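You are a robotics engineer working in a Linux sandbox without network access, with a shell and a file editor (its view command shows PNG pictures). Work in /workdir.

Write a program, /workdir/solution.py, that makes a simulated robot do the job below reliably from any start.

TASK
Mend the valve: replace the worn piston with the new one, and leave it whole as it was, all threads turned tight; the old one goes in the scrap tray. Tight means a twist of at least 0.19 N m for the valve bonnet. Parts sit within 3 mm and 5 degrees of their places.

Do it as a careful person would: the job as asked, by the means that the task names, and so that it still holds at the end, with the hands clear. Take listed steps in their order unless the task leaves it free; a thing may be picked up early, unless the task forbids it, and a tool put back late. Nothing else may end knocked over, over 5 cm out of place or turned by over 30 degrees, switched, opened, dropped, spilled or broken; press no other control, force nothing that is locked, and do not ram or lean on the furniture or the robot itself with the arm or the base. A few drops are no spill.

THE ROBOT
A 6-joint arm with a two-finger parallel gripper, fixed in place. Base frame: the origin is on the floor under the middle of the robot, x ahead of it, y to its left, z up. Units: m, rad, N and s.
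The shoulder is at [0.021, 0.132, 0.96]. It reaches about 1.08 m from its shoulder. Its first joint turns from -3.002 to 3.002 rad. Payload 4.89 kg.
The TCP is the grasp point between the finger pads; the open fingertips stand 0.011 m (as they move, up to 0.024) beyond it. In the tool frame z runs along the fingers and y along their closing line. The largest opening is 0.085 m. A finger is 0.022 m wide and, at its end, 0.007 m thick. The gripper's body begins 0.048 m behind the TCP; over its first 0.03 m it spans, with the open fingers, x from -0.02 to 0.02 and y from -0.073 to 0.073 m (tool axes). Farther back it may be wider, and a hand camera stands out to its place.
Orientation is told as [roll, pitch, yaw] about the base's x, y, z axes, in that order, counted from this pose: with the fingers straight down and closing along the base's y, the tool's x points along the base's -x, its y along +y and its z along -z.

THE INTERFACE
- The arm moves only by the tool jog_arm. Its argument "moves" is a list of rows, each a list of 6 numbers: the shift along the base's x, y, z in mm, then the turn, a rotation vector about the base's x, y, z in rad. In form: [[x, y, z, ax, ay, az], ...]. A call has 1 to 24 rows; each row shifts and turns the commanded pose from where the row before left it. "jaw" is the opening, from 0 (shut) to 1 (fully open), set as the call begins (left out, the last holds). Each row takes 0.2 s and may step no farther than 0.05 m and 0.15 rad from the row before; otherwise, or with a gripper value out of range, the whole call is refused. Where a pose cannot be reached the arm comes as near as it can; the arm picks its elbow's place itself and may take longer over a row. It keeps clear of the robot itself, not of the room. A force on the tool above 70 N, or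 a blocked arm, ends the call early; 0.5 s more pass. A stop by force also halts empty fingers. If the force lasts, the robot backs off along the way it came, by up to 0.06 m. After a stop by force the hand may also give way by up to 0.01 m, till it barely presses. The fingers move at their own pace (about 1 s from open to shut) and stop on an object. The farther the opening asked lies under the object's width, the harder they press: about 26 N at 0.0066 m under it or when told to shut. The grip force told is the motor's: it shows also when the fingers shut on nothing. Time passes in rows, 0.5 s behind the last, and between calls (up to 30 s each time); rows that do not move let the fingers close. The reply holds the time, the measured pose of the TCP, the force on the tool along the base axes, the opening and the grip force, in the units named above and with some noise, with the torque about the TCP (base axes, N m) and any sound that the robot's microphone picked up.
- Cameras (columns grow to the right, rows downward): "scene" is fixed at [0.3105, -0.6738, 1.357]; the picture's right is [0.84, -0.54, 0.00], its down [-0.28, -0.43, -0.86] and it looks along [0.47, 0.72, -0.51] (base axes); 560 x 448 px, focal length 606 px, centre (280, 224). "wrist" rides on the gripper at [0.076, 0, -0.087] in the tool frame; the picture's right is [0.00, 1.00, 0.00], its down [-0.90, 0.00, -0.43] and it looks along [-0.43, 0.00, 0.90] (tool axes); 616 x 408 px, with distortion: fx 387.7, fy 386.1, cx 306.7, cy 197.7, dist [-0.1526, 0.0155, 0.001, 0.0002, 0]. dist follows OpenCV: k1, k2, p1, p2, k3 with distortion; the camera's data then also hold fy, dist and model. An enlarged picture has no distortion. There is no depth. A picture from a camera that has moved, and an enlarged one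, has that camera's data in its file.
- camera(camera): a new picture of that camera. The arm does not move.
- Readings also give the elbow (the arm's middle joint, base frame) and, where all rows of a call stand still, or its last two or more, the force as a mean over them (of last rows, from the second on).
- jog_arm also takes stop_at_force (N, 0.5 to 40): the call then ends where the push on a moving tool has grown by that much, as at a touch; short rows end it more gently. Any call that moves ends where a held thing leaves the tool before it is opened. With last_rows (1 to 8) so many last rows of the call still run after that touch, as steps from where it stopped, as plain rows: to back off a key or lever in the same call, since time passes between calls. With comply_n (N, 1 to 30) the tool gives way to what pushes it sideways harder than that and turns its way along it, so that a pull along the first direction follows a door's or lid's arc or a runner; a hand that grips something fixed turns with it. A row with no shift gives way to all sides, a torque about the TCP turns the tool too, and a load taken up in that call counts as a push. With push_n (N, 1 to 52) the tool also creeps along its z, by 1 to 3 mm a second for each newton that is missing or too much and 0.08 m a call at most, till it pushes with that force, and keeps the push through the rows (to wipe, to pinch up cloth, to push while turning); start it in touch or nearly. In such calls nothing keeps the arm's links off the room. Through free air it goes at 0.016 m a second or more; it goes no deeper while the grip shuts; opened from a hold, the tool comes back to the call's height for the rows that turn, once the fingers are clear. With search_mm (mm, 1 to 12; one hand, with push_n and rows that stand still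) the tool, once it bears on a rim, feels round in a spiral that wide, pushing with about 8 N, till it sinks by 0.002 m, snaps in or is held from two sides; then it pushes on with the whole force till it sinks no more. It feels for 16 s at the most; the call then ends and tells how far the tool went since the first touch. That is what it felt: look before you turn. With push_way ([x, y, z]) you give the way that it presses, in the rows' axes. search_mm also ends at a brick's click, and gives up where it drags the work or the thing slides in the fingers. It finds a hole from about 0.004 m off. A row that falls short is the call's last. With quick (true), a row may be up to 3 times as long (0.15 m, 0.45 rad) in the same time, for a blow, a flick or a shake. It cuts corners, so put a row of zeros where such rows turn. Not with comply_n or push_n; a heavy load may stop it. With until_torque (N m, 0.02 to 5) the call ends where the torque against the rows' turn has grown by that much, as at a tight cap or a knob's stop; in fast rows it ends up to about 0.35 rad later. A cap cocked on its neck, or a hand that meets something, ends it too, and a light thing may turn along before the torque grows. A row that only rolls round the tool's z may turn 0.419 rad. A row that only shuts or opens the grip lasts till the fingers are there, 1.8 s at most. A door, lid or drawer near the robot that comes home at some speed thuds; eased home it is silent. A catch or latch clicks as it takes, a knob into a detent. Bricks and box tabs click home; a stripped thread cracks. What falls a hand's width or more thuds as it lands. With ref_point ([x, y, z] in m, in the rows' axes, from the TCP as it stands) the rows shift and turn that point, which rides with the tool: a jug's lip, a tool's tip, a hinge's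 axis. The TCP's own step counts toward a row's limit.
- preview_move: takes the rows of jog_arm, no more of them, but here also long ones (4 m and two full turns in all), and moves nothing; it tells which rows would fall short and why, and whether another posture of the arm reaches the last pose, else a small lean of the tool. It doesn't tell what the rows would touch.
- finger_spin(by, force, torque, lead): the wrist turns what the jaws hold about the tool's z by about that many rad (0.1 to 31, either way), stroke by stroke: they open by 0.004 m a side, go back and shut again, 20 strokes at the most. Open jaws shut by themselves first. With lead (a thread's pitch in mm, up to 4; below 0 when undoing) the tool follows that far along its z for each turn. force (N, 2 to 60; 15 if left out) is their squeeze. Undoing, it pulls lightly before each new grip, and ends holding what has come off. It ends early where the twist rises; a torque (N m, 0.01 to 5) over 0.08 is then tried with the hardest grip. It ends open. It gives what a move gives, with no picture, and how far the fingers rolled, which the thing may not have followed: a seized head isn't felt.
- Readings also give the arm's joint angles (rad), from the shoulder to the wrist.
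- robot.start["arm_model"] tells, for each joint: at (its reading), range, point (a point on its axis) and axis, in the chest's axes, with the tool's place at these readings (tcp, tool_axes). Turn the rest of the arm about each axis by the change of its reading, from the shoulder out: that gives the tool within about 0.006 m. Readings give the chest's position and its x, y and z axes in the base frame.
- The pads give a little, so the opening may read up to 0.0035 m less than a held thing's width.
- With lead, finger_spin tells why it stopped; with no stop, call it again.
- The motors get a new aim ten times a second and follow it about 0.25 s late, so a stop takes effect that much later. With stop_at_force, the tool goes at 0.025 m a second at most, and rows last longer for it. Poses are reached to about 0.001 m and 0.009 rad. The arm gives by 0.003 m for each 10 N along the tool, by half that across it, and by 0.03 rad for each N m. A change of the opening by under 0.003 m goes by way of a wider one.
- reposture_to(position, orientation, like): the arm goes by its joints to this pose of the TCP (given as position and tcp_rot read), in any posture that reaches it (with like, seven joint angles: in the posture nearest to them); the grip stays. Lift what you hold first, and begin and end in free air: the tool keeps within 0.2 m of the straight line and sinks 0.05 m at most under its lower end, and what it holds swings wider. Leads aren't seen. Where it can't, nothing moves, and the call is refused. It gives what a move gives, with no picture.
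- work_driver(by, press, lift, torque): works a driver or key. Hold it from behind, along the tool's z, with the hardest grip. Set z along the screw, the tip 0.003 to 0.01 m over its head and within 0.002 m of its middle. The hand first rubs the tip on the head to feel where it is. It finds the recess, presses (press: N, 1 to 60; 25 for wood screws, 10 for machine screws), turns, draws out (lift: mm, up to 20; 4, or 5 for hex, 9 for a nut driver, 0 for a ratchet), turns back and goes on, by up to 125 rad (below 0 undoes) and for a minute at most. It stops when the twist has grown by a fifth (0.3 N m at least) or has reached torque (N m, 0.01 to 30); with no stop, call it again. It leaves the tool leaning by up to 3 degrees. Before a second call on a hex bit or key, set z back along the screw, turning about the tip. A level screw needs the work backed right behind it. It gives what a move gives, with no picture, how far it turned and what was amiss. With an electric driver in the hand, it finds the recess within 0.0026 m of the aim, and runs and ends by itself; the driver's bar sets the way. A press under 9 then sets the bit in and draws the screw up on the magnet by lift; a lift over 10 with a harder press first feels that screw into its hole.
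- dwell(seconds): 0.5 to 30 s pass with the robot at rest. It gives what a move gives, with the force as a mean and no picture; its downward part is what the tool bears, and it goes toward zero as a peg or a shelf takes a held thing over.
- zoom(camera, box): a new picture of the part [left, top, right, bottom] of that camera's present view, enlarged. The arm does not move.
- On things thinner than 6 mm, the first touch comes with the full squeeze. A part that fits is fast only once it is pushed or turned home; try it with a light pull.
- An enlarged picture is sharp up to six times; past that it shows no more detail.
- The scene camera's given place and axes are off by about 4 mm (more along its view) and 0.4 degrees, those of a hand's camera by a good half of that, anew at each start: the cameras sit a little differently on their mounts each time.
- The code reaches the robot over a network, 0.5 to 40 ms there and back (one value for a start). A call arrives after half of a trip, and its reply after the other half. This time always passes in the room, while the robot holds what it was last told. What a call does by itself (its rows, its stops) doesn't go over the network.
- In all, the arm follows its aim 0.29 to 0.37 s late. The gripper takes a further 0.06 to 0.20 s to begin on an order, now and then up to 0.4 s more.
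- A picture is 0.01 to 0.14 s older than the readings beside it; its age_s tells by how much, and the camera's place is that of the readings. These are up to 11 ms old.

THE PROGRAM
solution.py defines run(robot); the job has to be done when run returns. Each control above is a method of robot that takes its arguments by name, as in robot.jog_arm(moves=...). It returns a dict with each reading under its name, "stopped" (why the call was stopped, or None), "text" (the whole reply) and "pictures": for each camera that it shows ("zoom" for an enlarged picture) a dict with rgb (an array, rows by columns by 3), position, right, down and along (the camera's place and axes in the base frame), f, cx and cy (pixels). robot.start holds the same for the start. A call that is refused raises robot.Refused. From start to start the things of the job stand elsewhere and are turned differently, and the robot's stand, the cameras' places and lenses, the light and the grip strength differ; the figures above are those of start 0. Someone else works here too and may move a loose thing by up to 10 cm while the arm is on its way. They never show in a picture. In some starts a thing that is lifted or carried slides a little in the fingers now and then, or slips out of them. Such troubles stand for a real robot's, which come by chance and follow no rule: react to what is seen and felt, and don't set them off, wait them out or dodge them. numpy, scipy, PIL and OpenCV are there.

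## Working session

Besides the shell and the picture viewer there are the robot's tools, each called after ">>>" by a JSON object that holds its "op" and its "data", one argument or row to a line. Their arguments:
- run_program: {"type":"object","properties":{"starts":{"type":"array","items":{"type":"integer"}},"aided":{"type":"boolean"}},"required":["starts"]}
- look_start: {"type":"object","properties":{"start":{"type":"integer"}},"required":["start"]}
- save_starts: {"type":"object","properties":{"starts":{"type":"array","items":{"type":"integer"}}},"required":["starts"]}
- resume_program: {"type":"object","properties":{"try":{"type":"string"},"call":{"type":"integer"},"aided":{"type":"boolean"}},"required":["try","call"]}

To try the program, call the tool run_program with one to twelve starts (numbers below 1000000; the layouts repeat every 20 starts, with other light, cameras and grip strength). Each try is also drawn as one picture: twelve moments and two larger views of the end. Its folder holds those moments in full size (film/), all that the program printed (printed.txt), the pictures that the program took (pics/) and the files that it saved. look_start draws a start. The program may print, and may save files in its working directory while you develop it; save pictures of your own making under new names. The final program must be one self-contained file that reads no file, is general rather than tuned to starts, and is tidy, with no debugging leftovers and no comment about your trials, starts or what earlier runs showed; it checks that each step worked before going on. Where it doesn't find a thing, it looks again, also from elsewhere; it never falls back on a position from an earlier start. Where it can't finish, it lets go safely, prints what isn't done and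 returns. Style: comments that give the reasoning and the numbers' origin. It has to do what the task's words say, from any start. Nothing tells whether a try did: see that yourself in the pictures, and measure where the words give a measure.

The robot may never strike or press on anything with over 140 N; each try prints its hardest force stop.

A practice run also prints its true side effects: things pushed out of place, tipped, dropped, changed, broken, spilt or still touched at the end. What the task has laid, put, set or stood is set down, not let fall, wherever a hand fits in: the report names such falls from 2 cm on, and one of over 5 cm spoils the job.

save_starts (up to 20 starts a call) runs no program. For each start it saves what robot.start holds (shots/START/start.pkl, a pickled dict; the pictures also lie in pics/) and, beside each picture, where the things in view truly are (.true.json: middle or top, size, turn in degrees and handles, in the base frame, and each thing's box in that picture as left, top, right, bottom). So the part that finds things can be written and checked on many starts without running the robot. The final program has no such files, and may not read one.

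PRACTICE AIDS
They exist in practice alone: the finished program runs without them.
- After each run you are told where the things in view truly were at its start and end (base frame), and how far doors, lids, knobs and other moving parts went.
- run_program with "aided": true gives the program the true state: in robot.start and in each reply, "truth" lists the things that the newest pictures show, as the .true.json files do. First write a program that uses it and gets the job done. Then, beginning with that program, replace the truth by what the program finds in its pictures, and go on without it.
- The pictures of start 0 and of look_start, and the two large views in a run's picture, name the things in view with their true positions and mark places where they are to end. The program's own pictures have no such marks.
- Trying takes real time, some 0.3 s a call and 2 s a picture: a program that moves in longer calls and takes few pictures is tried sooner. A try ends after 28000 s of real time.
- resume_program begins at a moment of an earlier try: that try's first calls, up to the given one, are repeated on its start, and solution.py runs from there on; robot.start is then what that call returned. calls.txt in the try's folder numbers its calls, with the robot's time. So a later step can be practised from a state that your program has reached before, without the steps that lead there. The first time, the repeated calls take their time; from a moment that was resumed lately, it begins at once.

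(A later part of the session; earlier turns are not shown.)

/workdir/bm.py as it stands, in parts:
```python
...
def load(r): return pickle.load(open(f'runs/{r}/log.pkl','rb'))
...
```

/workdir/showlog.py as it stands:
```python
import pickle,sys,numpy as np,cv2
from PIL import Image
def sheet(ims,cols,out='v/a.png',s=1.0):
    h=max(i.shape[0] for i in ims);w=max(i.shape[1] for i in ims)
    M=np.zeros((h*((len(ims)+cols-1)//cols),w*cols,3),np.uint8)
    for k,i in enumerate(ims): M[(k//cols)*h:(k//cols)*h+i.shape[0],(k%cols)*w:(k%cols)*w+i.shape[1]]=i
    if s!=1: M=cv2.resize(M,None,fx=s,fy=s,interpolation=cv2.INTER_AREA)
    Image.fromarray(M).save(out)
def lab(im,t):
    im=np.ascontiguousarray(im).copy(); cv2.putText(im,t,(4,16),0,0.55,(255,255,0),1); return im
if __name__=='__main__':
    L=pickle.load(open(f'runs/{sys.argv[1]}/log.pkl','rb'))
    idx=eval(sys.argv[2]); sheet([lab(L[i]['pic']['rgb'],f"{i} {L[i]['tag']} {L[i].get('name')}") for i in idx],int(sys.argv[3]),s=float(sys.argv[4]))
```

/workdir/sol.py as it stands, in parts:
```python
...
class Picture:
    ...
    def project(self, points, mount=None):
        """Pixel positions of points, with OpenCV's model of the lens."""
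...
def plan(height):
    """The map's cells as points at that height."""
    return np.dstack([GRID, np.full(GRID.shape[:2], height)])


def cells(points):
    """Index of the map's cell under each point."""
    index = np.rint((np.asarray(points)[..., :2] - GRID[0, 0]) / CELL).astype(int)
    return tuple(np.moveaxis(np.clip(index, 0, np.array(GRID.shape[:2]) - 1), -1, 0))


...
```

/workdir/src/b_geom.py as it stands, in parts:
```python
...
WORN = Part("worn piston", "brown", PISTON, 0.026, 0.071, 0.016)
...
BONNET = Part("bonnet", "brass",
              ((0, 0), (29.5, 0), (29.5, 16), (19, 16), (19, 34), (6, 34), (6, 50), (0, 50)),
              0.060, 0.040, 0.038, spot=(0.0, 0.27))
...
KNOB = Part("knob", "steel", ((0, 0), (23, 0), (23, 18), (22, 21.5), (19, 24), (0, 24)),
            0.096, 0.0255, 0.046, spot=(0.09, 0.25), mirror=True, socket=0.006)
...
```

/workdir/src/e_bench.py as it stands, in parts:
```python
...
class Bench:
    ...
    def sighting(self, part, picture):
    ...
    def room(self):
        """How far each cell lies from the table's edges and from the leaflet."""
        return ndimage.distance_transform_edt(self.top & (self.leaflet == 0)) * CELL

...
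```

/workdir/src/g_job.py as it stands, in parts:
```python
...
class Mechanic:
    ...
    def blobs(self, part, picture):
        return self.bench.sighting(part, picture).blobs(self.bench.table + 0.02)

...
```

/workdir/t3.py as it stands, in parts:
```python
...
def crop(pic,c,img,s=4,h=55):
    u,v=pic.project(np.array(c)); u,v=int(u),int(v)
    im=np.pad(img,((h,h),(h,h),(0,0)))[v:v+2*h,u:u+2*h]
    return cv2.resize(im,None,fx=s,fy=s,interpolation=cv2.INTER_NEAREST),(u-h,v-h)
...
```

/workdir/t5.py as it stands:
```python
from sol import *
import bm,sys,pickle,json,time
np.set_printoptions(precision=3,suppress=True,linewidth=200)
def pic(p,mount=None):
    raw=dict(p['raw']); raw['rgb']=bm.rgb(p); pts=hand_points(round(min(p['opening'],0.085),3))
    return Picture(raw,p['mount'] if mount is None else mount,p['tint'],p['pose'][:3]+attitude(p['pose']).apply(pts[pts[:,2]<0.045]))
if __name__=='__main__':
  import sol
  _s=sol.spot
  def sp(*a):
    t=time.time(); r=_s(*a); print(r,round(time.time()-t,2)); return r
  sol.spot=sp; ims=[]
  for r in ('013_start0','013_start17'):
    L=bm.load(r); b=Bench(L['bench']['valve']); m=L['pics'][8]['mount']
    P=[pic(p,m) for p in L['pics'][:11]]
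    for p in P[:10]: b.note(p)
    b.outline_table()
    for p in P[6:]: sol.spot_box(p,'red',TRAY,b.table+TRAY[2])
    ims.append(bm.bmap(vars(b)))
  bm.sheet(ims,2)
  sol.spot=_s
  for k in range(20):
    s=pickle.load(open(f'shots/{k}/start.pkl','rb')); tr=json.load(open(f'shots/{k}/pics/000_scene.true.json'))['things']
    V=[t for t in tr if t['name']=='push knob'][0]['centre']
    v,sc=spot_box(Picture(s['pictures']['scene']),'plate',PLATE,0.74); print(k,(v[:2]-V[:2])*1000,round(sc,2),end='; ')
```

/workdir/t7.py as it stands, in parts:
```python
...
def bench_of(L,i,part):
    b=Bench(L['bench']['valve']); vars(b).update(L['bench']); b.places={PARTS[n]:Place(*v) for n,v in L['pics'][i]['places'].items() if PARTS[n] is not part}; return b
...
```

```bash
cd /workdir && sed -n 300,570p src/g_job.py
```

```text
                continue
            tcp = place.centre + (part.grip - part.height / 2) * UP
            heights, points = bench.heights(spread=1, without=part), self.bulk(part.width + ROOM)
            poses = [np.r_[tcp, 0, 0, yaw] for yaw in (0, 0.5, -0.5, 1, -1, 1.57, -1.57)]
            pose = min(poses, key=lambda pose: max(floor_at(heights, pose, points), tcp[2] - 0.001))
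            if self.pinch(part, place, pose, part.width):
                return
            self.doubtful.add(part)
        raise Trouble(f"the {part.name} cannot be gripped")

    def lying_grips(self, part, place):
        """Ways to grip a fallen part, the best first.

        Each is the pose to grip in, the width there, and the pitch at which the part then stands.
        """
        heights = self.bench.heights(spread=1, without=part)
        body = part_points(part, place, 0.002)
        heading = math.atan2(place.axis[1], place.axis[0])
        yaws = (heading + np.arange(12) * math.pi / 6 + math.pi) % (2 * math.pi) - math.pi
        grips = []
        for yaw in yaws[np.abs(yaws) < YAW_LIMIT]:
            axis = Rotation.from_rotvec(-yaw * UP).apply(place.axis)
            if abs(axis[1]) > 0.15:
                continue            # the closing line has to be square to the part's axis
            lean = math.atan2(axis[0], axis[2])
            lean -= 2 * math.pi * (lean > 2.6)      # upside down, either way round will do
            for pitch, level in itertools.product(np.radians(np.arange(-40, 41, 10)),
                                                  np.arange(0.004, part.height, 0.004)):
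                # The fingertips reach 7 mm past the point at that level on the part's axis.
                turn = Rotation.from_euler("xyz", [0, pitch, yaw])
                point = place.centre + (level - part.height / 2) * place.axis
                load = turn.inv().apply(body - point)
                between = load[(np.abs(load[:, 0]) < 0.012) & (load[:, 2] > -0.007)]
                width = 2 * np.abs(between[:, 1]).max(initial=0.0)
                pressed = between[np.abs(between[:, 1]) > width / 2 - 0.0005]
                if not 0.012 < width < OPEN - 0.015 or np.abs(pressed[:, [0, 2]].mean(0)).max() > 0.009:
                    continue        # too thin, too wide, or held by the pads' edges only
                rise = (fingertip(width) - 0.007) * UP
                pose = np.r_[point + turn.apply(rise), 0, pitch, yaw]
                points = np.vstack([self.bulk(width), self.bulk(width + ROOM)])
                # At a pitch of -40 degrees the camera comes near the table, at 62 the wrist.
                end = np.clip(pitch - lean, math.radians(-40), math.radians(62))
                ending = Rotation.from_rotvec([0, end, 0])
                spare = ending.apply(load - rise)[:, 2].min() - ending.apply(points)[:, 2].min()
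                blocked = max(floor_at(heights, pose, points) + 0.001 - pose[2], spare + 0.001, 0)
                left = abs(lean + end - pitch)
                # A long line of contact near the part's middle keeps it from swinging.
                hold = np.ptp(pressed @ turn.inv().apply(place.axis)) - abs(level - part.height / 2)
                cost = 200 * blocked + left + 0.1 * abs(pitch) + 0.02 * abs(yaw) - 20 * hold
                grips.append((cost, pose, width, end))
        return [grip[1:] for grip in sorted(grips, key=lambda grip: grip[0])]

    def stand_up(self, part, place):
        """Turns a fallen part toward upright by up to 100 degrees and sets it down."""
        print(f"standing the {part.name} up")
        self.doubtful.add(part)
        for pose, width, end in self.lying_grips(part, place)[:30]:
            if self.arm.reaches(pose):
                break
        else:
            raise Trouble(f"the {part.name} cannot be gripped as it lies")
        if self.pinch(part, place, pose, width):
            self.lift()
            # The wrist leans sideways and away from the valve: no link then nears the table.
            angles = (0, end, self.free_side() * math.pi / 2)
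            wish = self.bench.valve[:2] + [-0.13, 0.25 * self.free_side()]
            self.carry(self.free_spot(wish, angles, self.bulk(width + ROOM), part.radius))
            self.set_down()

    def free_side(self):
        """The side of the valve, as the sign of y, that the tray is not on."""
        return 1 if self.bench.tray[1] < self.bench.valve[1] else -1

    def lay_out(self):
        """Sets the held part down in a row in front of the valve, and sees that it stands."""
        part = self.part
        wish = self.bench.valve[:2] + np.multiply(part.spot, [-1, self.free_side()])
        self.carry(self.free_spot(wish, (0, 0, 0), self.bulk(part.width + ROOM), part.radius))
        self.set_down()
        self.find(part)

    def lay_in_tray(self):
        """Sets the held part down in the tray or, if that is no longer there, on the table."""
        bench = self.bench
        # The place in the tray that is nearest to the robot, as the tray may be hard to reach.
        inside = GRID[bench.in_tray(GRID, self.part.radius + 0.024)]
        self.carry(np.r_[inside[np.argmin(np.linalg.norm(inside, axis=1))], 0, 0, 0, 0])
        picture = self.picture()
        table = picture.sample(picture.shows("table"), plan(bench.table + TRAY[2]))
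        if table[bench.in_tray(GRID, 0.008)].mean() < 0.05:
            self.set_down()
        else:
            self.lay_out()

    # ---- work on the valve

    def seat_pose(self, part, yaw=0.0):
        return np.r_[self.bench.valve[:3] + (part.seat + part.grip) * UP, 0, 0, yaw]

    def regrip_bonnet(self, yaw):
        self.arm.jaws(BONNET.width + 0.012)
        self.arm.spin(yaw - self.arm.aim[5])
        if not self.arm.shut_on(BONNET.width):
            raise Slipped

    def unscrew(self):
        """Turns the gripped bonnet till a light pull lifts it off."""
        arm = self.arm
        turns = THREAD_LENGTH / THREAD_PITCH
        for strokes in (math.ceil(turns * math.pi / YAW_LIMIT), 2, 2, 2):
            for _ in range(strokes):
                self.regrip_bonnet(-YAW_LIMIT)
                arm.spin(2 * YAW_LIMIT, on_thread=True)
            z = arm.aim[2]
            if not arm.feel(z + 0.008, 8):
                arm.spin(-arm.aim[5])
                return
            arm.move(at_height(arm.aim, min(z, self.seat_pose(BONNET)[2] + THREAD_LENGTH)))
        raise Trouble("the bonnet does not come undone")

    def screw_tight(self):
        """Screws the gripped bonnet down; True once it resists with the wanted twist."""
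        arm = self.arm
        rest = arm.twist()
        arm.jog([[0, 0, -1, 0, 0, 0]])      # about 3 N, so that the thread takes
        for _ in range(10):
            if arm.aim[5] < -YAW_LIMIT + 0.5:
                self.regrip_bonnet(YAW_LIMIT)
            if not arm.spin(-YAW_LIMIT - arm.aim[5], on_thread=True, until_torque=0.15):
                continue
            twist = 0.0
            for _ in range(8):
                if arm.aim[5] < -YAW_LIMIT + 0.1:
                    self.regrip_bonnet(0.0)
                arm.spin(-0.08)
                twist = max(twist, arm.twist() - rest)
                if twist > TIGHT:
                    return True
            if twist > 0.25:        # the fingers slide at about this twist when the grip is weak
                return True
        return False

    def lift_off(self, part):
        """Takes the part off its seat; False if it is not there."""
        bench, home = self.bench, self.bench.home(part)
        if not bench.at_valve(bench.places[part].centre):
            return False
        place = self.examine(part, home.centre[:2]) if part in self.doubtful else None
        if place is not None and not (place.upright and math.dist(place.centre, home.centre) < 0.01):
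            bench.places[part] = place
            return False
        if not self.pinch(part, home, self.seat_pose(part), part.width):
            return False
        if part is BONNET:
            self.unscrew()
        self.lift()
        return True

    def take_off(self, part):
        """Gets the part off the valve and onto the table."""
        for _ in range(TRIES):
            try:
                self.check_table()
                if not self.lift_off(part):
                    self.fetch(part)
                return self.lay_out()
            except Slipped:
                self.after_slip()
        raise Trouble(f"the {part.name} could not be taken off")

    def scrap(self):
        """Gets the worn piston into the tray, from wherever it is, and sees it there."""
        for _ in range(TRIES + 1):
            try:
                self.check_table()
                self.find_tray()
                if not self.lift_off(WORN):
                    if self.bench.in_tray(self.find(WORN).centre, 0.015):
                        return
                    self.fetch(WORN)
                self.lay_in_tray()
            except Slipped:
                self.after_slip()
        raise Trouble("the worn piston could not be put in the tray")

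    def insert(self):
        """Lowers the held part onto its seat; False if it stays caught on top."""
        arm, part = self.arm, self.part
        seat = self.seat_pose(part)
        depth = seat[2] + (THREAD_LENGTH if part is BONNET else 0)
        self.carry(seat)
        arm.settle(at_height(seat, arm.aim[2]))
        # Brushing the rim may stop the hand too, so it goes on for as long as it gains depth.
        force, before = 12 if part is KNOB else 5, math.inf
        while depth + 0.0015 < arm.pose[2] < before - 0.001:
            before = arm.pose[2]
            arm.feel(depth - 0.005, force)
        if arm.pose[2] > depth + 0.004:
            arm.search(force + 3)
        # A part that has slid in the fingers is home while the hand is still some mm too high.
        return arm.pose[2] < depth + 0.008 and (part is not KNOB or arm.resists_pull())

    def is_seated(self, part):
        """Presses on the part's top with the fingertips, and checks the height of the touch."""
        arm = self.arm
        touch = at_height(self.seat_pose(part), self.bench.table + part.seat + part.height
                          + fingertip(part.feeler))
        self.travel(touch, part.feeler)
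        arm.jaws(part.feeler)
        arm.settle(at_height(touch, arm.aim[2]))
        arm.feel(touch[2] - 0.006, 5)
        error = arm.pose[2] - touch[2]
        arm.move(at_height(arm.aim, arm.aim[2] + 0.03))
        return abs(error) < 0.002

    def put_on(self, part):
        for _ in range(TRIES):
            try:
                self.check_table()
                self.fetch(part)
                if not self.insert():
                    self.doubtful.add(part)
                    self.lay_out()
                    continue
                tight = part is not BONNET or self.screw_tight()
                self.let_go()
                if self.is_seated(part) and tight:
                    self.bench.places[part] = self.bench.home(part)
                    return
            except Slipped:
                self.after_slip()
            self.take_off(part)
        raise Trouble(f"the {part.name} does not go home")

    def withdraw(self):
        """Sets down whatever is still held, and takes the hand back to where it began."""
        arm = self.arm
        with contextlib.suppress(Slipped):
            if self.part is not None:
                self.set_down()
        arm.jaws(min(arm.opening + 0.01, OPEN))
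        with contextlib.suppress(Trouble):
            top = max(arm.aim[2], self.rest[2])
            arm.move(at_height(arm.aim, top), at_height(self.rest, top))


def run(robot):
    mechanic = Mechanic(robot)
    steps = [("find the valve", mechanic.find_valve), ("survey the table", mechanic.survey)]
    steps += [(f"take off the {part.name}", functools.partial(mechanic.take_off, part))
              for part in (KNOB, ROSE, BONNET, SPRING)]
    steps += [("put the worn piston in the tray", mechanic.scrap)]
    steps += [(f"fit the {part.name}", functools.partial(mechanic.put_on, part))
              for part in (NEW, SPRING, BONNET, ROSE, KNOB)]
    steps += [("check the tray", mechanic.scrap)]
    try:
        while steps:
            steps[0][1]()
            steps.pop(0)
        print("The valve is mended.")
    except (Trouble, robot.Refused) as trouble:
        print(f"Stopped: {trouble}.  Not done: {', '.join(name for name, _ in steps)}.")
    mechanic.withdraw()
```

```bash
cd /workdir && cat harness.py cfg.py inject.py droptest.py; cat ed.py lg.sh drops.sh; cat cases.py bench.py t8.py
```

```text
# ======================= practice harness (not part of the program) =======================
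import time as _time, pickle as _pickle, traceback as _tb
np.set_printoptions(precision=4, suppress=True, linewidth=200)
_LOG = open("exp.txt", "w"); _DEPTH = [0]; _M = [None]; _PICS = []
_TRUE = {"knob": "push knob", "rose": "chrome rose", "bonnet": "valve bonnet", "spring": "valve spring",
         "worn piston": "worn piston", "new piston": "new piston"}
_KNOWN = {}
def _say(*a):
    print("  " * _DEPTH[0] + " ".join(str(x) for x in a), file=_LOG); _LOG.flush()
def _short(x):
    if isinstance(x, Part): return x.name
    if isinstance(x, Place): return f"P({x.centre} tilt {math.degrees(math.acos(np.clip(x.axis[2],-1,1))):.0f} head {math.degrees(math.atan2(x.axis[1],x.axis[0])):.0f})"
    if isinstance(x, np.ndarray): return str(x) if x.size < 8 else f"[{x.shape}]"
    if isinstance(x, float): return f"{x:.4f}"
    if isinstance(x, (tuple, list)): return "(" + ",".join(_short(y) for y in x[:6]) + ")"
    if isinstance(x, (Picture, Sighting)): return "pic"
    return str(x)
def _state():
    a = _M[0].arm; r = a.reading
    return f"| t{r['t']} p{a.pose} o{r['opening']} F{r['ft_force']} Tz{r['wrist_torque'][2]}"
def _wrap(cls, name, enter=True):
    f = getattr(cls, name)
    def g(self, *a, **k):
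        head = name + " " + " ".join(_short(x) for x in a) + "".join(f" {q}={_short(v)}" for q, v in k.items())
        if enter: _say(">", head)
        _DEPTH[0] += 1
        try: r = f(self, *a, **k)
        except Exception as e:
            _DEPTH[0] -= 1; _say("X", head if not enter else name, repr(e), _state()); raise
        _DEPTH[0] -= 1
        if r is not None or not enter: _say("<", head if not enter else name, "=", _short(r), _state())
        if name == "examine" and r is not None and _TRUE[a[0].name] in _KNOWN:
            t = _KNOWN[_TRUE[a[0].name]]
            _say("  TRUE", a[0].name, "err mm", np.round((r.centre - t["centre"]) * 1000, 1), "tilt", t["tilt"], "yaw", t["yaw"])
        return r
    setattr(cls, name, g)
for _n in "find_valve survey find examine pinch set_down after_slip fetch stand_up lay_out lay_in_tray unscrew screw_tight lift_off take_off scrap insert is_seated put_on withdraw".split(): _wrap(Mechanic, _n)
for _n in "carry free_spot find_tray".split(): _wrap(Mechanic, _n, False)
for _n in "feel search shut_on twist".split(): _wrap(Arm, _n, False)
_jog = Arm.jog
def _jog2(self, rows, **o):
    try: return _jog(self, rows, **o)
    finally:
        r = self.reading
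        ex = [l for l in r["text"].split("\n") if l.split(":")[0] not in ("t", "position", "tcp_rot", "ft_force", "wrist_torque", "opening", "grasp_force", "joint angles", "elbow", "chest position", "chest axes", "mean force") and not l.startswith("joints allow") and "as much as was asked" not in l]
        if ex: _say("!!", [e[:150] for e in ex], _state())
Arm.jog = _jog2
_fit = fit_part
def fit_part(s, near, table, any_way):
    r = _fit(s, near, table, any_way); _say("fit", s[0].part.name, len(s), "any" if any_way else "up", _short(r[0]), "q %.2f" % r[1]); return r
_cal = calibrate
def calibrate(p, v, m):
    r = _cal(p, v, m); _say("calibrate", len(p), r); return r
class _Robot:
    def __init__(s, r): s._r = r
    def __getattr__(s, k): return getattr(s._r, k)
    def camera(s, **k):
        r = s._r.camera(**k)
        for t in r.get("truth", []): _KNOWN[t["name"]] = t
        return r
_picture = Mechanic.picture
def _picture2(self):
    p = _picture(self)
    _PICS.append(dict(raw={k: (cv2.imencode(".png", np.asarray(v))[1] if k == "rgb" else v) for k, v in p.raw.items()}, pose=self.arm.pose, opening=self.arm.opening, truth=dict(_KNOWN), mount=self.mount, tint=self.tint,
                      places=None if self.bench is None else {q.name: (v.centre, v.axis) for q, v in self.bench.places.items()}))
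    _say("pic", len(_PICS) - 1, self.arm.pose); return p
Mechanic.picture = _picture2
_init = Mechanic.__init__
def _init2(self, robot):
    _M[0] = self; _init(self, robot)
Mechanic.__init__ = _init2
_run = run
def run(robot):
    t0 = _time.time()
    try: _run(_Robot(robot))
    except Exception:
        _say(_tb.format_exc()); print(_tb.format_exc()[-900:])
    finally:
        b = _M[0].bench
        _pickle.dump(dict(pics=_PICS, bench=None if b is None else {k: v for k, v in vars(b).items() if k != "places"}), open("log.pkl", "wb"))
        print("robot time", _M[0].arm.reading["t"], "real", round(_time.time() - t0), "pics", len(_PICS))
_wrap(Arm, "resists_pull", False)
_spot = spot
def spot(*a):
    r = _spot(*a); _say("spot", r); return r
_carry = Mechanic.carry
def _carry2(self, goal):
    _carry(self, goal)
    if "truth" in self.robot.start:
        r = self.robot.camera(camera="wrist"); t = [t for t in r["truth"] if t["name"] == _TRUE[self.part.name]]
        if t:
            c = attitude(self.arm.pose).apply((self.load.max(0) + self.load.min(0)) / 2) + self.arm.pose[:3]
            _say("HELD", self.part.name, np.round((t[0]["centre"] - c) * 1000, 1), "tilt", t[0]["tilt"])
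Mechanic.carry = _carry2
_lg = Mechanic.lying_grips
def _lg2(self, part, place):
    t = _time.process_time(); r = _lg(self, part, place); _say("grips", len(r), _short(r[0]) if r else None, "cpu %.1f" % (_time.process_time() - t)); return r
Mechanic.lying_grips = _lg2
SEED=3; NMAX=6; PER_PART=1; HIGH=0.05; FRONT=False; P_DROP={"other":1.0,"rose":0.0}
# ---- injected drops (practice only)
_RNG = [None]; _INJ = dict(n=0, seen={}, on=False)
_carry3 = Mechanic.carry
def _carry4(self, goal):
    if _RNG[0] is None: _RNG[0] = np.random.default_rng(int(np.asarray(self.robot.start["pictures"]["scene"]["rgb"]).sum()) + SEED)
    k = _INJ["seen"].get(self.part, 0)
    _INJ["on"] = _INJ["n"] < NMAX and k < PER_PART and _RNG[0].random() < P_DROP.get(self.part.name, P_DROP["other"])
    try: _carry3(self, goal)
    finally: _INJ["on"] = False
Mechanic.carry = _carry4
_move = Arm.move
def _move2(self, *poses, **k):
    if not (_INJ["on"] and len(poses) > 3): return _move(self, *poses, **k)
    part = _M[0].part; rows = []
    for a, b in itertools.pairwise([self.aim, *poses]): rows += rows_between(a, b, k["pace"])
    z = self.aim[2] + np.cumsum([r[2] for r in rows]) / 1000 - _M[0].bench.table - part.grip
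    ok = np.flatnonzero(z > HIGH)
    if not len(ok): return _move(self, *poses, **k)
    _INJ["on"] = False; _INJ["n"] += 1; _INJ["seen"][part] = _INJ["seen"].get(part, 0) + 1
    cut = max(0, int(_RNG[0].choice(ok)) - 1)
    for i in range(0, cut, 24): self.jog(rows[i:min(i + 24, cut)])
    self.hold = None
    self.jog(rows[cut:cut + 2], jaw=min(1.0, (self.opening + 0.012) / OPEN))
    _say("DROP", part.name, "row", cut, "of", len(rows), "V+", np.round(self.pose[:3] - _M[0].bench.valve[:3], 3))
    raise Slipped
Arm.move = _move2
# drop each rolling part once from high up, leave it, and report where all ended
def run(robot):
    m = Mechanic(_Robot(robot)); done = []
    try:
        m.find_valve(); m.survey(); b = m.bench
        if FRONT:
            r0 = b.route; b.route = lambda s, g, f, rolls: r0(s, g, f, False)
        for part in (KNOB, ROSE, BONNET, SPRING, WORN):
            try:
                if not m.lift_off(part): break
                if FRONT: object.__setattr__(part, "spot", (0.135, 0.16 if part is not ROSE else 0.3))
                if part is WORN: m.lay_in_tray()
                else: m.lay_out()
            except Slipped:
                done.append((part, m.arm.pose[:3] - b.valve[:3])); m.after_slip(); b.places.pop(part, None)
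                m.look(b.valve[:2], FAR); t = _KNOWN.get(_TRUE[part.name])
                if t is not None and part is not WORN and b.at_valve(np.array(t["centre"])) and t["centre"][2] > 0.78:
                    _KNOWN.clear(); m.look(b.valve[:2], MIDWAY); t = _KNOWN.get(_TRUE[part.name])
                    if t is not None and b.at_valve(np.array(t["centre"])) and t["centre"][2] > 0.78: break
    except Trouble as e: _say("TROUBLE", e)
    _KNOWN.clear()
    for p in m.overview_points((-0.45, -0.1, 0.2, 0.45)): m.look(p, FAR)
    for part, at in done:
        t = _KNOWN.get(_TRUE[part.name])
        _say("RESULT", part.name, np.round(at, 3), None if t is None else (np.round(np.array(t["centre"]) - b.valve[:3], 3).tolist(), t["tilt"], "room %.3f" % b.room()[cells(np.array(t["centre"]))]))
    _pickle.dump(dict(pics=_PICS, bench={k: v for k, v in vars(b).items() if k not in ("places", "route")}), open("log.pkl", "wb"))
def sub(p,a,b,n=1):
    p='/workdir/src/'+p; s=open(p).read(); assert s.count(a)>=1,(p,a); assert n==0 or s.count(a)==1,('many',p,a); open(p,'w').write(s.replace(a,b))
def cut(p,a,b,new):
    p='/workdir/src/'+p; s=open(p).read(); i=s.index(a); j=len(s) if b is None else s.index(b,i); open(p,'w').write(s[:i]+new+s[j:])
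#!/bin/bash
# lg.sh run  from-pattern  nlines [width]
awk -v p="$2" 'f||$0~p{f=1;print}' /workdir/runs/$1/exp.txt | grep -v "^ *> \(find\|examine\|pinch\|set_down\)\|< find\|< examine\|< pinch\|< free_spot\|< lift_off" | sed 's/  */ /g; s/np.float[0-9]*//g; s/array//g' | head -${3:-30} | cut -c1-${4:-150}
#!/bin/bash
for d in runs/$1_*; do echo "== ${d#runs/}"; grep -h "DROP\|> after_slip\|TRUE\|X fetch.*Trouble\|X find \|> stand_up" $d/exp.txt | awk '/DROP/{d=$0; sub(/^ */,"",d); sub(/row [0-9]* of [0-9]*/,"",d); next} /after_slip/{w=1; if(d=="") d="NATURAL"; next} w&&/TRUE/{t=$0; sub(/.*err mm/,"",t); sub(/yaw.*/,"",t); print d " -> " t; d=""; w=0; next} /stand_up/{print "   su"} /X fetch/{print "   FETCHFAIL"} w&&/X find/{print d " -> LOST"; d=""; w=0}' | sed 's/  */ /g' | cut -c1-120 | awk '{ if($1=="su") printf " su"; else printf "\n%s",$0} END{print ""}' | grep -v '^$'; done
import glob,re,pickle,numpy as np,sys
import bm
TR={"knob": "push knob", "rose": "chrome rose", "bonnet": "valve bonnet", "spring": "valve spring","worn piston": "worn piston", "new piston": "new piston"}
out=[]
for d in sorted(glob.glob('runs/01[4-9]_*')+glob.glob('runs/0[2-9]*')):
    try: L=bm.load(d[5:])
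    except Exception: continue
    last=None
    for l in open(d+'/exp.txt'):
        l=l.strip()
        if l.startswith('pic '): last=int(l.split()[1])
        m=re.match(r'fit (.*) (\d) (any|up) P\(\[([^\]]*)\] tilt (\d+) head (\S+)\) q (\S+)',l)
        if m:
            n=int(m.group(2)); c=np.array(m.group(4).split(),float); t=L['pics'][last]['truth'].get(TR[m.group(1)])
            out.append(dict(run=d[5:],i=last-n+1,n=n,part=m.group(1),c=c,tilt=int(m.group(5)),q=float(m.group(7)),t=t,V=L['bench']['valve']))
pickle.dump(out,open('cases.pkl','wb'))
if __name__=='__main__':
  for c in out:
    if c['n']>1 and c['t'] and np.linalg.norm(c['c'][:2]-c['t']['centre'][:2])<0.04 and c['run']>=sys.argv[1]:
        e=(c['c']-c['t']['centre'])*1000; bad=np.abs(e).max()>2.5 or min(abs(c['tilt']-c['t']['tilt']),abs(180-c['tilt']-c['t']['tilt']) if c['part']=='spring' else 999)>9
        if bad: print(c['run'],c['i'],c['part'],np.round(e,1),c['tilt'],c['t']['tilt'],c['q'],np.round(c['t']['centre']-c['V'][:3],3))
  print(len([c for c in out if c['n']>1 and c['t'] and np.linalg.norm(c['c'][:2]-c['t']['centre'][:2])<0.04]))
import sys,pickle,time,numpy as np
from t8 import *
import sol
C=pickle.load(open('cases.pkl','rb')); Ls={}
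def go(c):
    if c['run'] not in Ls: Ls.clear(); Ls[c['run']]=bm.load(c['run'])
    L=Ls[c['run']]; part=PARTS[c['part']]; i=c['i']; b=bench_of(L,i,part); t=c['t']; t0=time.time()
    ss=[b.sighting(part,pic(p)) for p in L['pics'][i:i+c['n']]]; bl=[x for x in ss[0].blobs(b.table+0.02) if np.linalg.norm(x-t['centre'][:2])<0.045]
    near=bl[0] if bl else np.array(t['centre'][:2])
    pl,q=fit_part(ss,near,b.table if c['n']>1 else b.ground(near),c['n']>1)
    tl=math.degrees(math.acos(pl.axis[2].clip(-1,1))); e=(pl.centre-t['centre'])*1000
    dt=min(abs(tl-t['tilt']),abs(180-tl-t['tilt']) if part.coil else 999)
    return f"{c['run']} {i} {part.name} {np.round(e,1)} tilt {tl:.0f} true {t['tilt']} q {q:.2f} was {c['q']} t {time.time()-t0:.0f} {'' if bl else 'NOBLOB'} {'BAD' if np.abs(e).max()>2.5 or dt>9 else ''}"
if __name__=='__main__':
    import multiprocessing as mp
    sel=[c for c in C if c['t'] and np.linalg.norm(c['c'][:2]-c['t']['centre'][:2])<0.04 and c['q']>0.2 and eval(sys.argv[1])]
    sel=sel[::int(sys.argv[2]) if len(sys.argv)>2 else 1]
    with mp.Pool(2) as P:
        for s in P.imap(go,sel): print(s,flush=True)
from t7 import *
def case(r,i,part,n=4,anyway=True,h=70,s=2):
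    L=bm.load(r); b=bench_of(L,i,part); t=L['pics'][i+n-1]['truth'][TRUE[part]]; t0=time.time()
    ss=[b.sighting(part,pic(p)) for p in L['pics'][i:i+n]]; bl=[x for x in ss[0].blobs(b.table+0.02) if np.linalg.norm(x-t['centre'][:2])<0.04]
    near=bl[0] if bl else np.array(t['centre'][:2])
    pl,q=fit_part(ss,near,b.table if anyway else b.ground(near),anyway)
    print(r,i,part.name,'err',np.round((pl.centre-t['centre'])*1000,1),desc(pl),'true',t['tilt'],t['yaw'],'q %.2f'%q,'t %.1f'%(time.time()-t0),'' if bl else 'NOBLOB')
    return show(ss,part,pl,t['centre'],h,s)
if __name__=='__main__':
    ims=[]
    for i in (19,35,40): ims+=case('015_start7',i,KNOB,h=60)
    bm.sheet(ims,5)
```

```bash
cd /workdir && cat bm.py t7.py; grep -h RESULT runs/023_*/exp.txt | sed 's/  */ /g' | cut -c1-140; ls runs | tail -15; ls runs/023_start1* | head -20
```

```text
import pickle,sys,numpy as np,cv2
from showlog import sheet,lab
def load(r): return pickle.load(open(f'runs/{r}/log.pkl','rb'))
def rgb(p): return cv2.imdecode(p['raw']['rgb'],cv2.IMREAD_UNCHANGED)
def bmap(b):
    b=dict(b); b['viewed']=b['views']>0.5; b['bare']=b['bare']/np.maximum(b['views'],1)>0.5
    im=np.zeros(b['bare'].shape+(3,),np.uint8); im[b['viewed']]=(70,70,70); im[b['top']]=(0,110,0); im[b['bare']&b['top']]=(120,200,120); im[b['bare']&~b['top']]=(200,200,0)
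    im[...,2]=np.maximum(im[...,2],b['leaflet']/0.27*255); return cv2.resize(im,None,fx=1.9,fy=1.9,interpolation=cv2.INTER_NEAREST)
if __name__=='__main__':
    L=load(sys.argv[1]); ims=[lab(rgb(L['pics'][i]),str(i)) for i in eval(sys.argv[2])]
    sheet(ims+[bmap(L['bench'])],int(sys.argv[3]),s=float(sys.argv[4]))
from t5 import *
from t3 import crop,outline,COL
from t2 import NAME
PARTS={p.name:p for p in NAME.values()}; TRUE={p:n for n,p in NAME.items()}
def bench_of(L,i,part):
    b=Bench(L['bench']['valve']); vars(b).update(L['bench']); b.places={PARTS[n]:Place(*v) for n,v in L['pics'][i]['places'].items() if PARTS[n] is not part}; return b
def show(ss,part,pl,c,h=70,s=2):
    out=[]
    for q in ss:
        a,o=crop(q.picture,c,np.clip(q.picture.raw['rgb']*1.5,0,255).astype(np.uint8),s,h); out.append(outline(q.picture,part,pl,a,o,s))
        e=(q.picture.project(np.array([pl.centre,pl.centre+pl.axis*part.height]))-o)*s; cv2.line(out[-1],tuple(e[0].astype(int)),tuple(e[1].astype(int)),(255,0,0),1)
    q=ss[0]; out.append(crop(q.picture,c,(np.dstack([q.miss,q.hit,0*q.hit]).clip(0,1)*255).astype(np.uint8),s,h)[0]); return out
def desc(pl): return f"tilt {math.degrees(math.acos(pl.axis[2].clip(-1,1))):.0f} head {math.degrees(math.atan2(pl.axis[1],pl.axis[0])):.0f}"
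if __name__=='__main__':
  ims=[]
  for r,i,part in (('014_start9',46,SPRING),):
    L=bm.load(r); b=bench_of(L,i,part); t=L['pics'][i]['truth'][TRUE[part]]; t0=time.time()
    ss=[b.sighting(part,pic(p)) for p in L['pics'][i:i+4]]; t1=time.time(); bl=ss[0].blobs(b.table+0.02); print(bl,t)
    pl,q=fit_part(ss,bl[0],b.table,True); print((pl.centre-t['centre'])*1000,desc(pl),q,t1-t0,time.time()-t1); ims+=show(ss,part,pl,t['centre'])
    for k in (31,32): print(b.sighting(part,pic(L['pics'][k])).blobs(b.table+0.02))
  for r in ('014_start7','014_start1','014_start17'):
    L=bm.load(r)
    for part in (SPRING,KNOB,ROSE,BONNET,NEW):
      c=[k for k,p in enumerate(L['pics']) if TRUE[part] in p['truth'] and p['truth'][TRUE[part]]['centre'][2]<0.78 and p['pose'][2]<0.93 and abs(p['pose'][3:]).max()<0.1 and np.linalg.norm(p['pose'][:2]-p['truth'][TRUE[part]]['centre'][:2])<0.01]
      i=c[0]; b=bench_of(L,i,part); t=L['pics'][i]['truth'][TRUE[part]]; s=b.sighting(part,pic(L['pics'][i])); bl=s.blobs(b.table+0.02)
      pl,q=fit_part([s],bl[0],b.table,False); print(r,part.name,len(bl),(pl.centre-t['centre'])*1000,round(q,2))
      if part is SPRING and r[-1]=='7' and r[-2]!='1': ims+=show([s],part,pl,t['centre'])
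  bm.sheet(ims,5)
RESULT knob [0.089 0.005 0.114] ([0.12, 0.071, 0.011], 0, 'room 0.035')
RESULT bonnet [0.03 0.001 0.138] ([-0.0, -0.0, 0.09], 0, 'room 0.155')
RESULT knob [0.03 0.002 0.147] ([-0.001, 0.0, 0.109], 0, 'room 0.202')
RESULT knob [0.059 0.001 0.137] ([0.117, -0.087, 0.022], 83, 'room 0.010')
RESULT bonnet [0.029 0. 0.139] ([0.085, 0.016, 0.019], 129, 'room 0.050')
RESULT spring [0.068 0.007 0.103] ([0.034, 0.074, 0.02], 90, 'room 0.100')
RESULT worn piston [ 0.054 -0.061 0.128] ([0.111, -0.043, 0.02], 90, 'room 0.020')
RESULT knob [0.028 0.001 0.148] ([-0.0, 0.0, 0.108], 0, 'room 0.144')
RESULT knob [0.067 0.079 0.102] ([0.102, 0.044, 0.011], 180, 'room 0.040')
RESULT bonnet [0.031 0.003 0.139] ([0.009, 0.001, 0.092], 19, 'room 0.135')
RESULT knob [0.09 0.02 0.097] ([0.081, 0.003, 0.011], 0, 'room 0.060')
RESULT bonnet [0.029 0.005 0.137] ([-0.0, 0.0, 0.09], 0, 'room 0.140')
RESULT knob [0.029 0. 0.148] ([-0.0, -0.0, 0.108], 0, 'room 0.110')
RESULT knob [0.09 0.021 0.097] ([0.086, 0.004, 0.011], 0, 'room 0.150')
RESULT bonnet [0.074 0.001 0.126] ([0.058, 0.008, 0.04], 81, 'room 0.175')
RESULT spring [0.045 0.001 0.134] ([0.205, 0.048, 0.012], 90, 'room 0.030')
RESULT worn piston [ 0.054 -0.059 0.131] ([0.115, -0.049, 0.02], 90, 'room 0.120')
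RESULT knob [0.029 0.001 0.147] ([-0.0, 0.0, 0.108], 0, 'room 0.211')
RESULT knob [0.05 0.125 0.091] ([0.075, 0.097, 0.015], 11, 'room 0.080')
RESULT bonnet [0.05 0.115 0.105] ([0.094, 0.101, 0.036], 36, 'room 0.060')
RESULT spring [0.045 0.001 0.133] ([0.094, 0.0, 0.012], 0, 'room 0.070')
RESULT worn piston [ 0.055 -0.059 0.128] ([0.098, -0.045, 0.02], 90, 'room 0.070')
RESULT knob [0.067 0.019 0.125] ([0.087, 0.028, 0.011], 180, 'room 0.032')
RESULT bonnet [0.065 0.059 0.103] ([0.066, 0.036, 0.04], 20, 'room 0.052')
RESULT spring [0.045 0.001 0.134] ([0.442, -0.358, 0.011], 90, 'room 0.020')
RESULT worn piston [ 0.06 -0.059 0.124] ([0.087, -0.011, 0.025], 77, 'room 0.021')
RESULT knob [0.086 0.048 0.1 ] ([0.081, 0.054, 0.011], 0, 'room 0.040')
RESULT bonnet [0.03 0.001 0.138] ([-0.0, 0.0, 0.09], 0, 'room 0.113')
020_start116
021_start116
022_start0
023_start0
023_start1
023_start10
023_start14
023_start19
023_start2
023_start3
023_start4
023_start5
023_start6
023_start7
023_start9
runs/023_start1:
calls.txt
exp.txt
film
film.png
log.pkl
pics
printed.txt
solution.py

runs/023_start10:
calls.txt
exp.txt
film
film.png
log.pkl
pics
printed.txt
solution.py
```

View /workdir/start0/pics/000_scene.png

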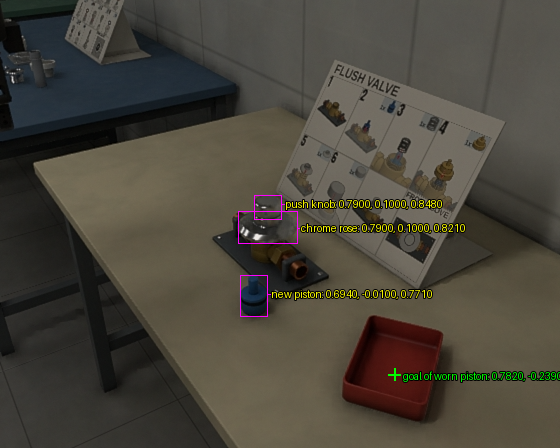

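```bash
cd /workdir && cat t5.py | head -20; cat > t12.py <<'E'
from t8 import *
import glob
ims=[]
for r in sorted(glob.glob('runs/023_*')):
    r=r[5:]; L=bm.load(r); n=len(L['pics'])
    for part in (KNOB,BONNET,WORN):
        t=L['pics'][-1]['truth'].get(TRUE[part])
        if t is None: continue
        b=bench_of(L,n-1,part); c=np.array(t['centre'])
        if b.room()[cells(c)]>0.041 or c[0]<b.valve[0]: continue
        best=None
        for p in L['pics'][-8:]:
            P=pic(p); u=P.project(c[None])[0]; d=np.linalg.norm(u-[308,170])
            if best is None or d<best[0]: best=(d,P)
        P=best[1]; s=b.sighting(part,P)
        rgb=np.clip(P.raw['rgb']*1.5,0,255).astype(np.uint8)
        ov=((s.hit+s.miss)>0.3).astype(np.uint8)
        face=plan(b.table+b.leaflet)[(b.leaflet>0)&(b.leaflet<0.012)]
        a,o=crop(P,c,rgb,3,50)
        for e in (P.project(face)-o)*3: cv2.circle(a,tuple(e.astype(int)),1,(255,0,0),-1)
        ims+=[a,crop(P,c,(np.dstack([s.miss,s.hit,0*s.hit]).clip(0,1)*255).astype(np.uint8),3,50)[0]]
        print(r,part.name,[np.round((x-c[:2])*1000) for x in s.blobs(b.table+0.02)][:3])
bm.sheet(ims,6)
E
OMP_NUM_THREADS=1 python t12.py
```

```text
from sol import *
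import bm,sys,pickle,json,time
np.set_printoptions(precision=3,suppress=True,linewidth=200)
def pic(p,mount=None):
    raw=dict(p['raw']); raw['rgb']=bm.rgb(p); pts=hand_points(round(min(p['opening'],0.085),3))
    return Picture(raw,p['mount'] if mount is None else mount,p['tint'],p['pose'][:3]+attitude(p['pose']).apply(pts[pts[:,2]<0.045]))
if __name__=='__main__':
  import sol
  _s=sol.spot
  def sp(*a):
    t=time.time(); r=_s(*a); print(r,round(time.time()-t,2)); return r
  sol.spot=sp; ims=[]
  for r in ('013_start0','013_start17'):
    L=bm.load(r); b=Bench(L['bench']['valve']); m=L['pics'][8]['mount']
    P=[pic(p,m) for p in L['pics'][:11]]
    for p in P[:10]: b.note(p)
    b.outline_table()
    for p in P[6:]: sol.spot_box(p,'red',TRAY,b.table+TRAY[2])
    ims.append(bm.bmap(vars(b)))
  bm.sheet(ims,2)
023_start0 knob [array([-5.,  4.])]
023_start10 knob [array([-83., 162.])]
023_start10 worn piston [array([-17.,  -2.])]
023_start19 knob [array([-7.,  1.])]
023_start7 knob []
023_start7 worn piston [array([-17.,  -4.]), array([-27.,  61.])]
023_start9 knob [array([-1.,  1.])]
```

View /workdir/v/a.png

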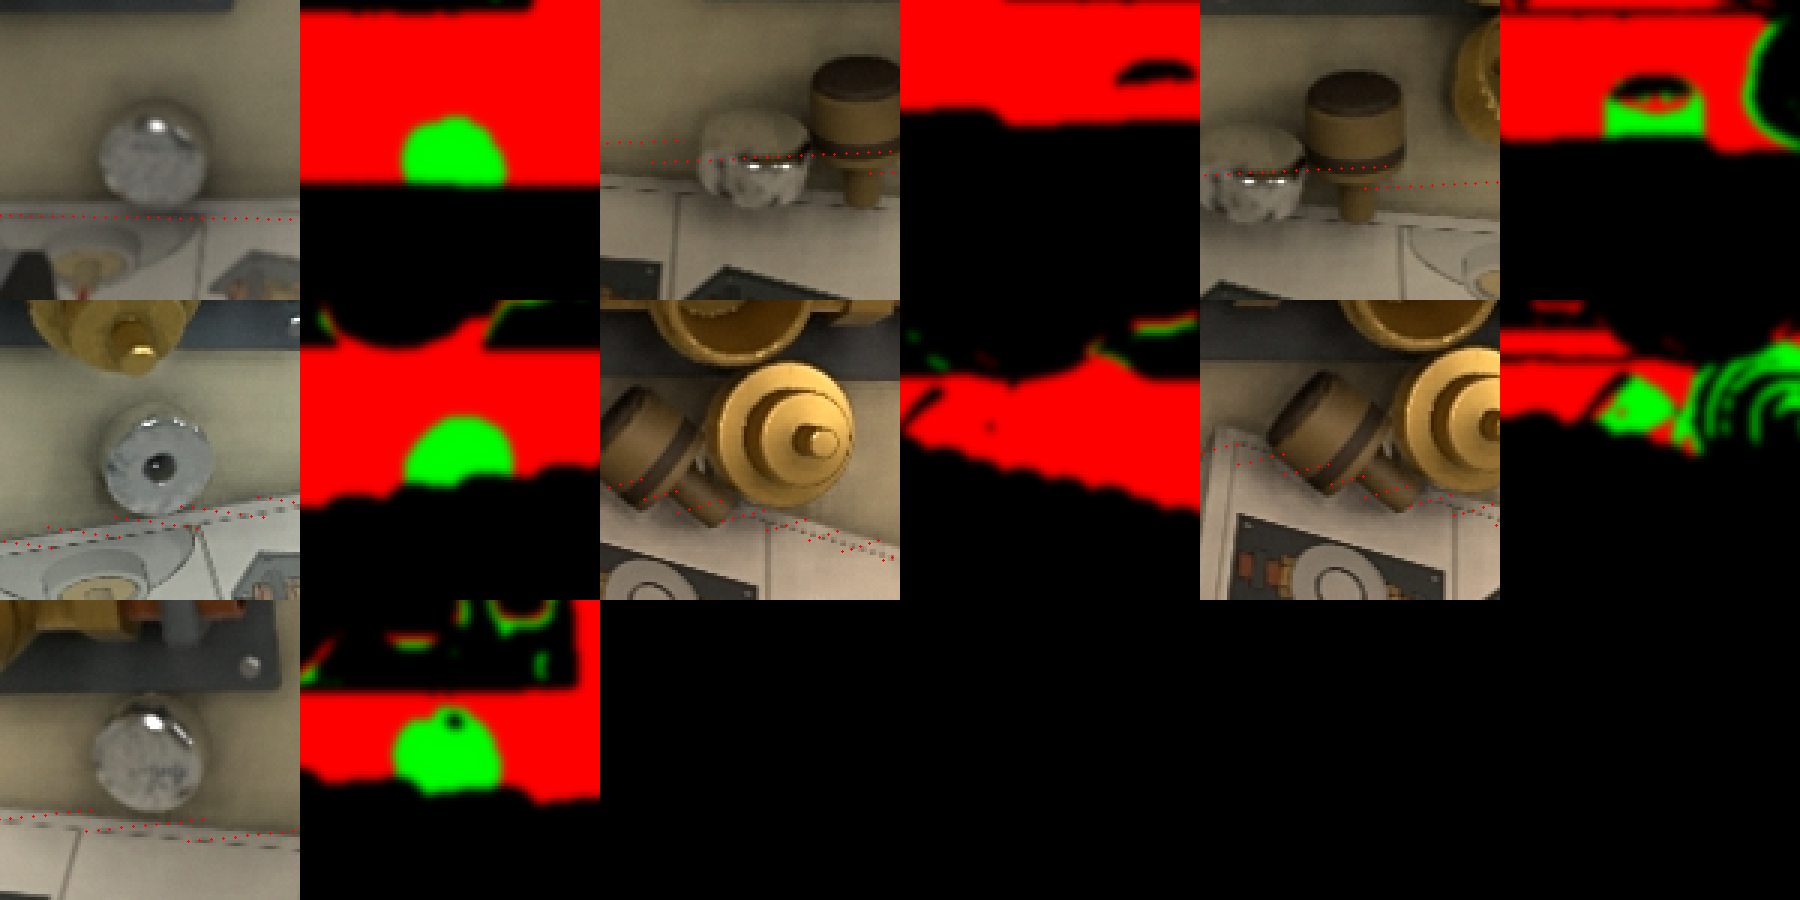

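```bash
cd /workdir && cat > t13.py <<'E'
from t8 import *
ims=[]
for r in ('023_start10','023_start0'):
    L=bm.load(r); b=bench_of(L,10,KNOB); m=L['pics'][8]['mount']
    face=plan(b.table+b.leaflet)[(b.leaflet>0)&(b.leaflet<0.012)]
    for i in (7,8,len(L['pics'])-4):
        P=pic(L['pics'][i],m); a=np.clip(P.raw['rgb']*1.5,0,255).astype(np.uint8).copy()
        for e in P.project(face): cv2.circle(a,tuple(e.astype(int)),1,(255,0,0),-1)
        ims.append(a)
bm.sheet(ims,3,s=0.9)
E
OMP_NUM_THREADS=1 python t13.py; grep -h "spot" runs/023_start10/exp.txt | head; cat runs/023_start10/printed.txt; ls shots | head -3; python -c "
import json,glob
print([ (t['name']) for t in json.load(open(sorted(glob.glob('shots/10/pics/*scene.true.json'))[0]))])"
```

```text
  spot (array([0.7  , 0.015, 0.   ]), np.float32(0.4094429))
  spot (array([0.69, 0.  , 0.  ]), np.float32(0.43751246))
  spot (array([ 0.82  , -0.02  , -0.0524]), np.float64(0.6851290504978178))
  spot (array([ 0.66  , -0.185 , -0.3665]), np.float32(0.2355026))
  spot (array([ 0.69 , -0.125,  0.   ]), np.float32(0.035181914))
  spot (array([ 0.645 , -0.26  , -0.8901]), np.float32(0.8500204))
  spot (array([ 0.64  , -0.26  , -0.8901]), np.float32(0.8247432))
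    spot (array([ 0.645 , -0.265 , -0.8901]), np.float32(0.85553914))
  < free_spot [0.6005 0.2501] (0,0,0) [(5874, 3)] 0.0230 = [0.6    0.25   0.7662 0.     0.     0.    ] | t51.2 p[ 0.6906  0.0008  0.8795  0.     -0.002   0.002 ] o0.0463 F[0.1, -0.1, 0.2] Tz0.0
  < free_spot [0.5555 0.1001] (0,0,0) [(7745, 3)] 0.0520 = [0.555  0.1    0.7807 0.     0.     0.    ] | t77.6 p[ 0.6908 -0.0003  0.8824 -0.004   0.     -0.002 ] o0.0499 F[0.4, -0.6, -0.4] Tz-0.03
the knob slipped
the bonnet slipped
the spring slipped
the worn piston slipped
0
1
10Traceback (most recent call last):
  File "<string>", line 3, in <module>
    print([ (t['name']) for t in json.load(open(sorted(glob.glob('shots/10/pics/*scene.true.json'))[0]))])
             ~^^^^^^^^
TypeError: string indices must be integers, not 'str'
```

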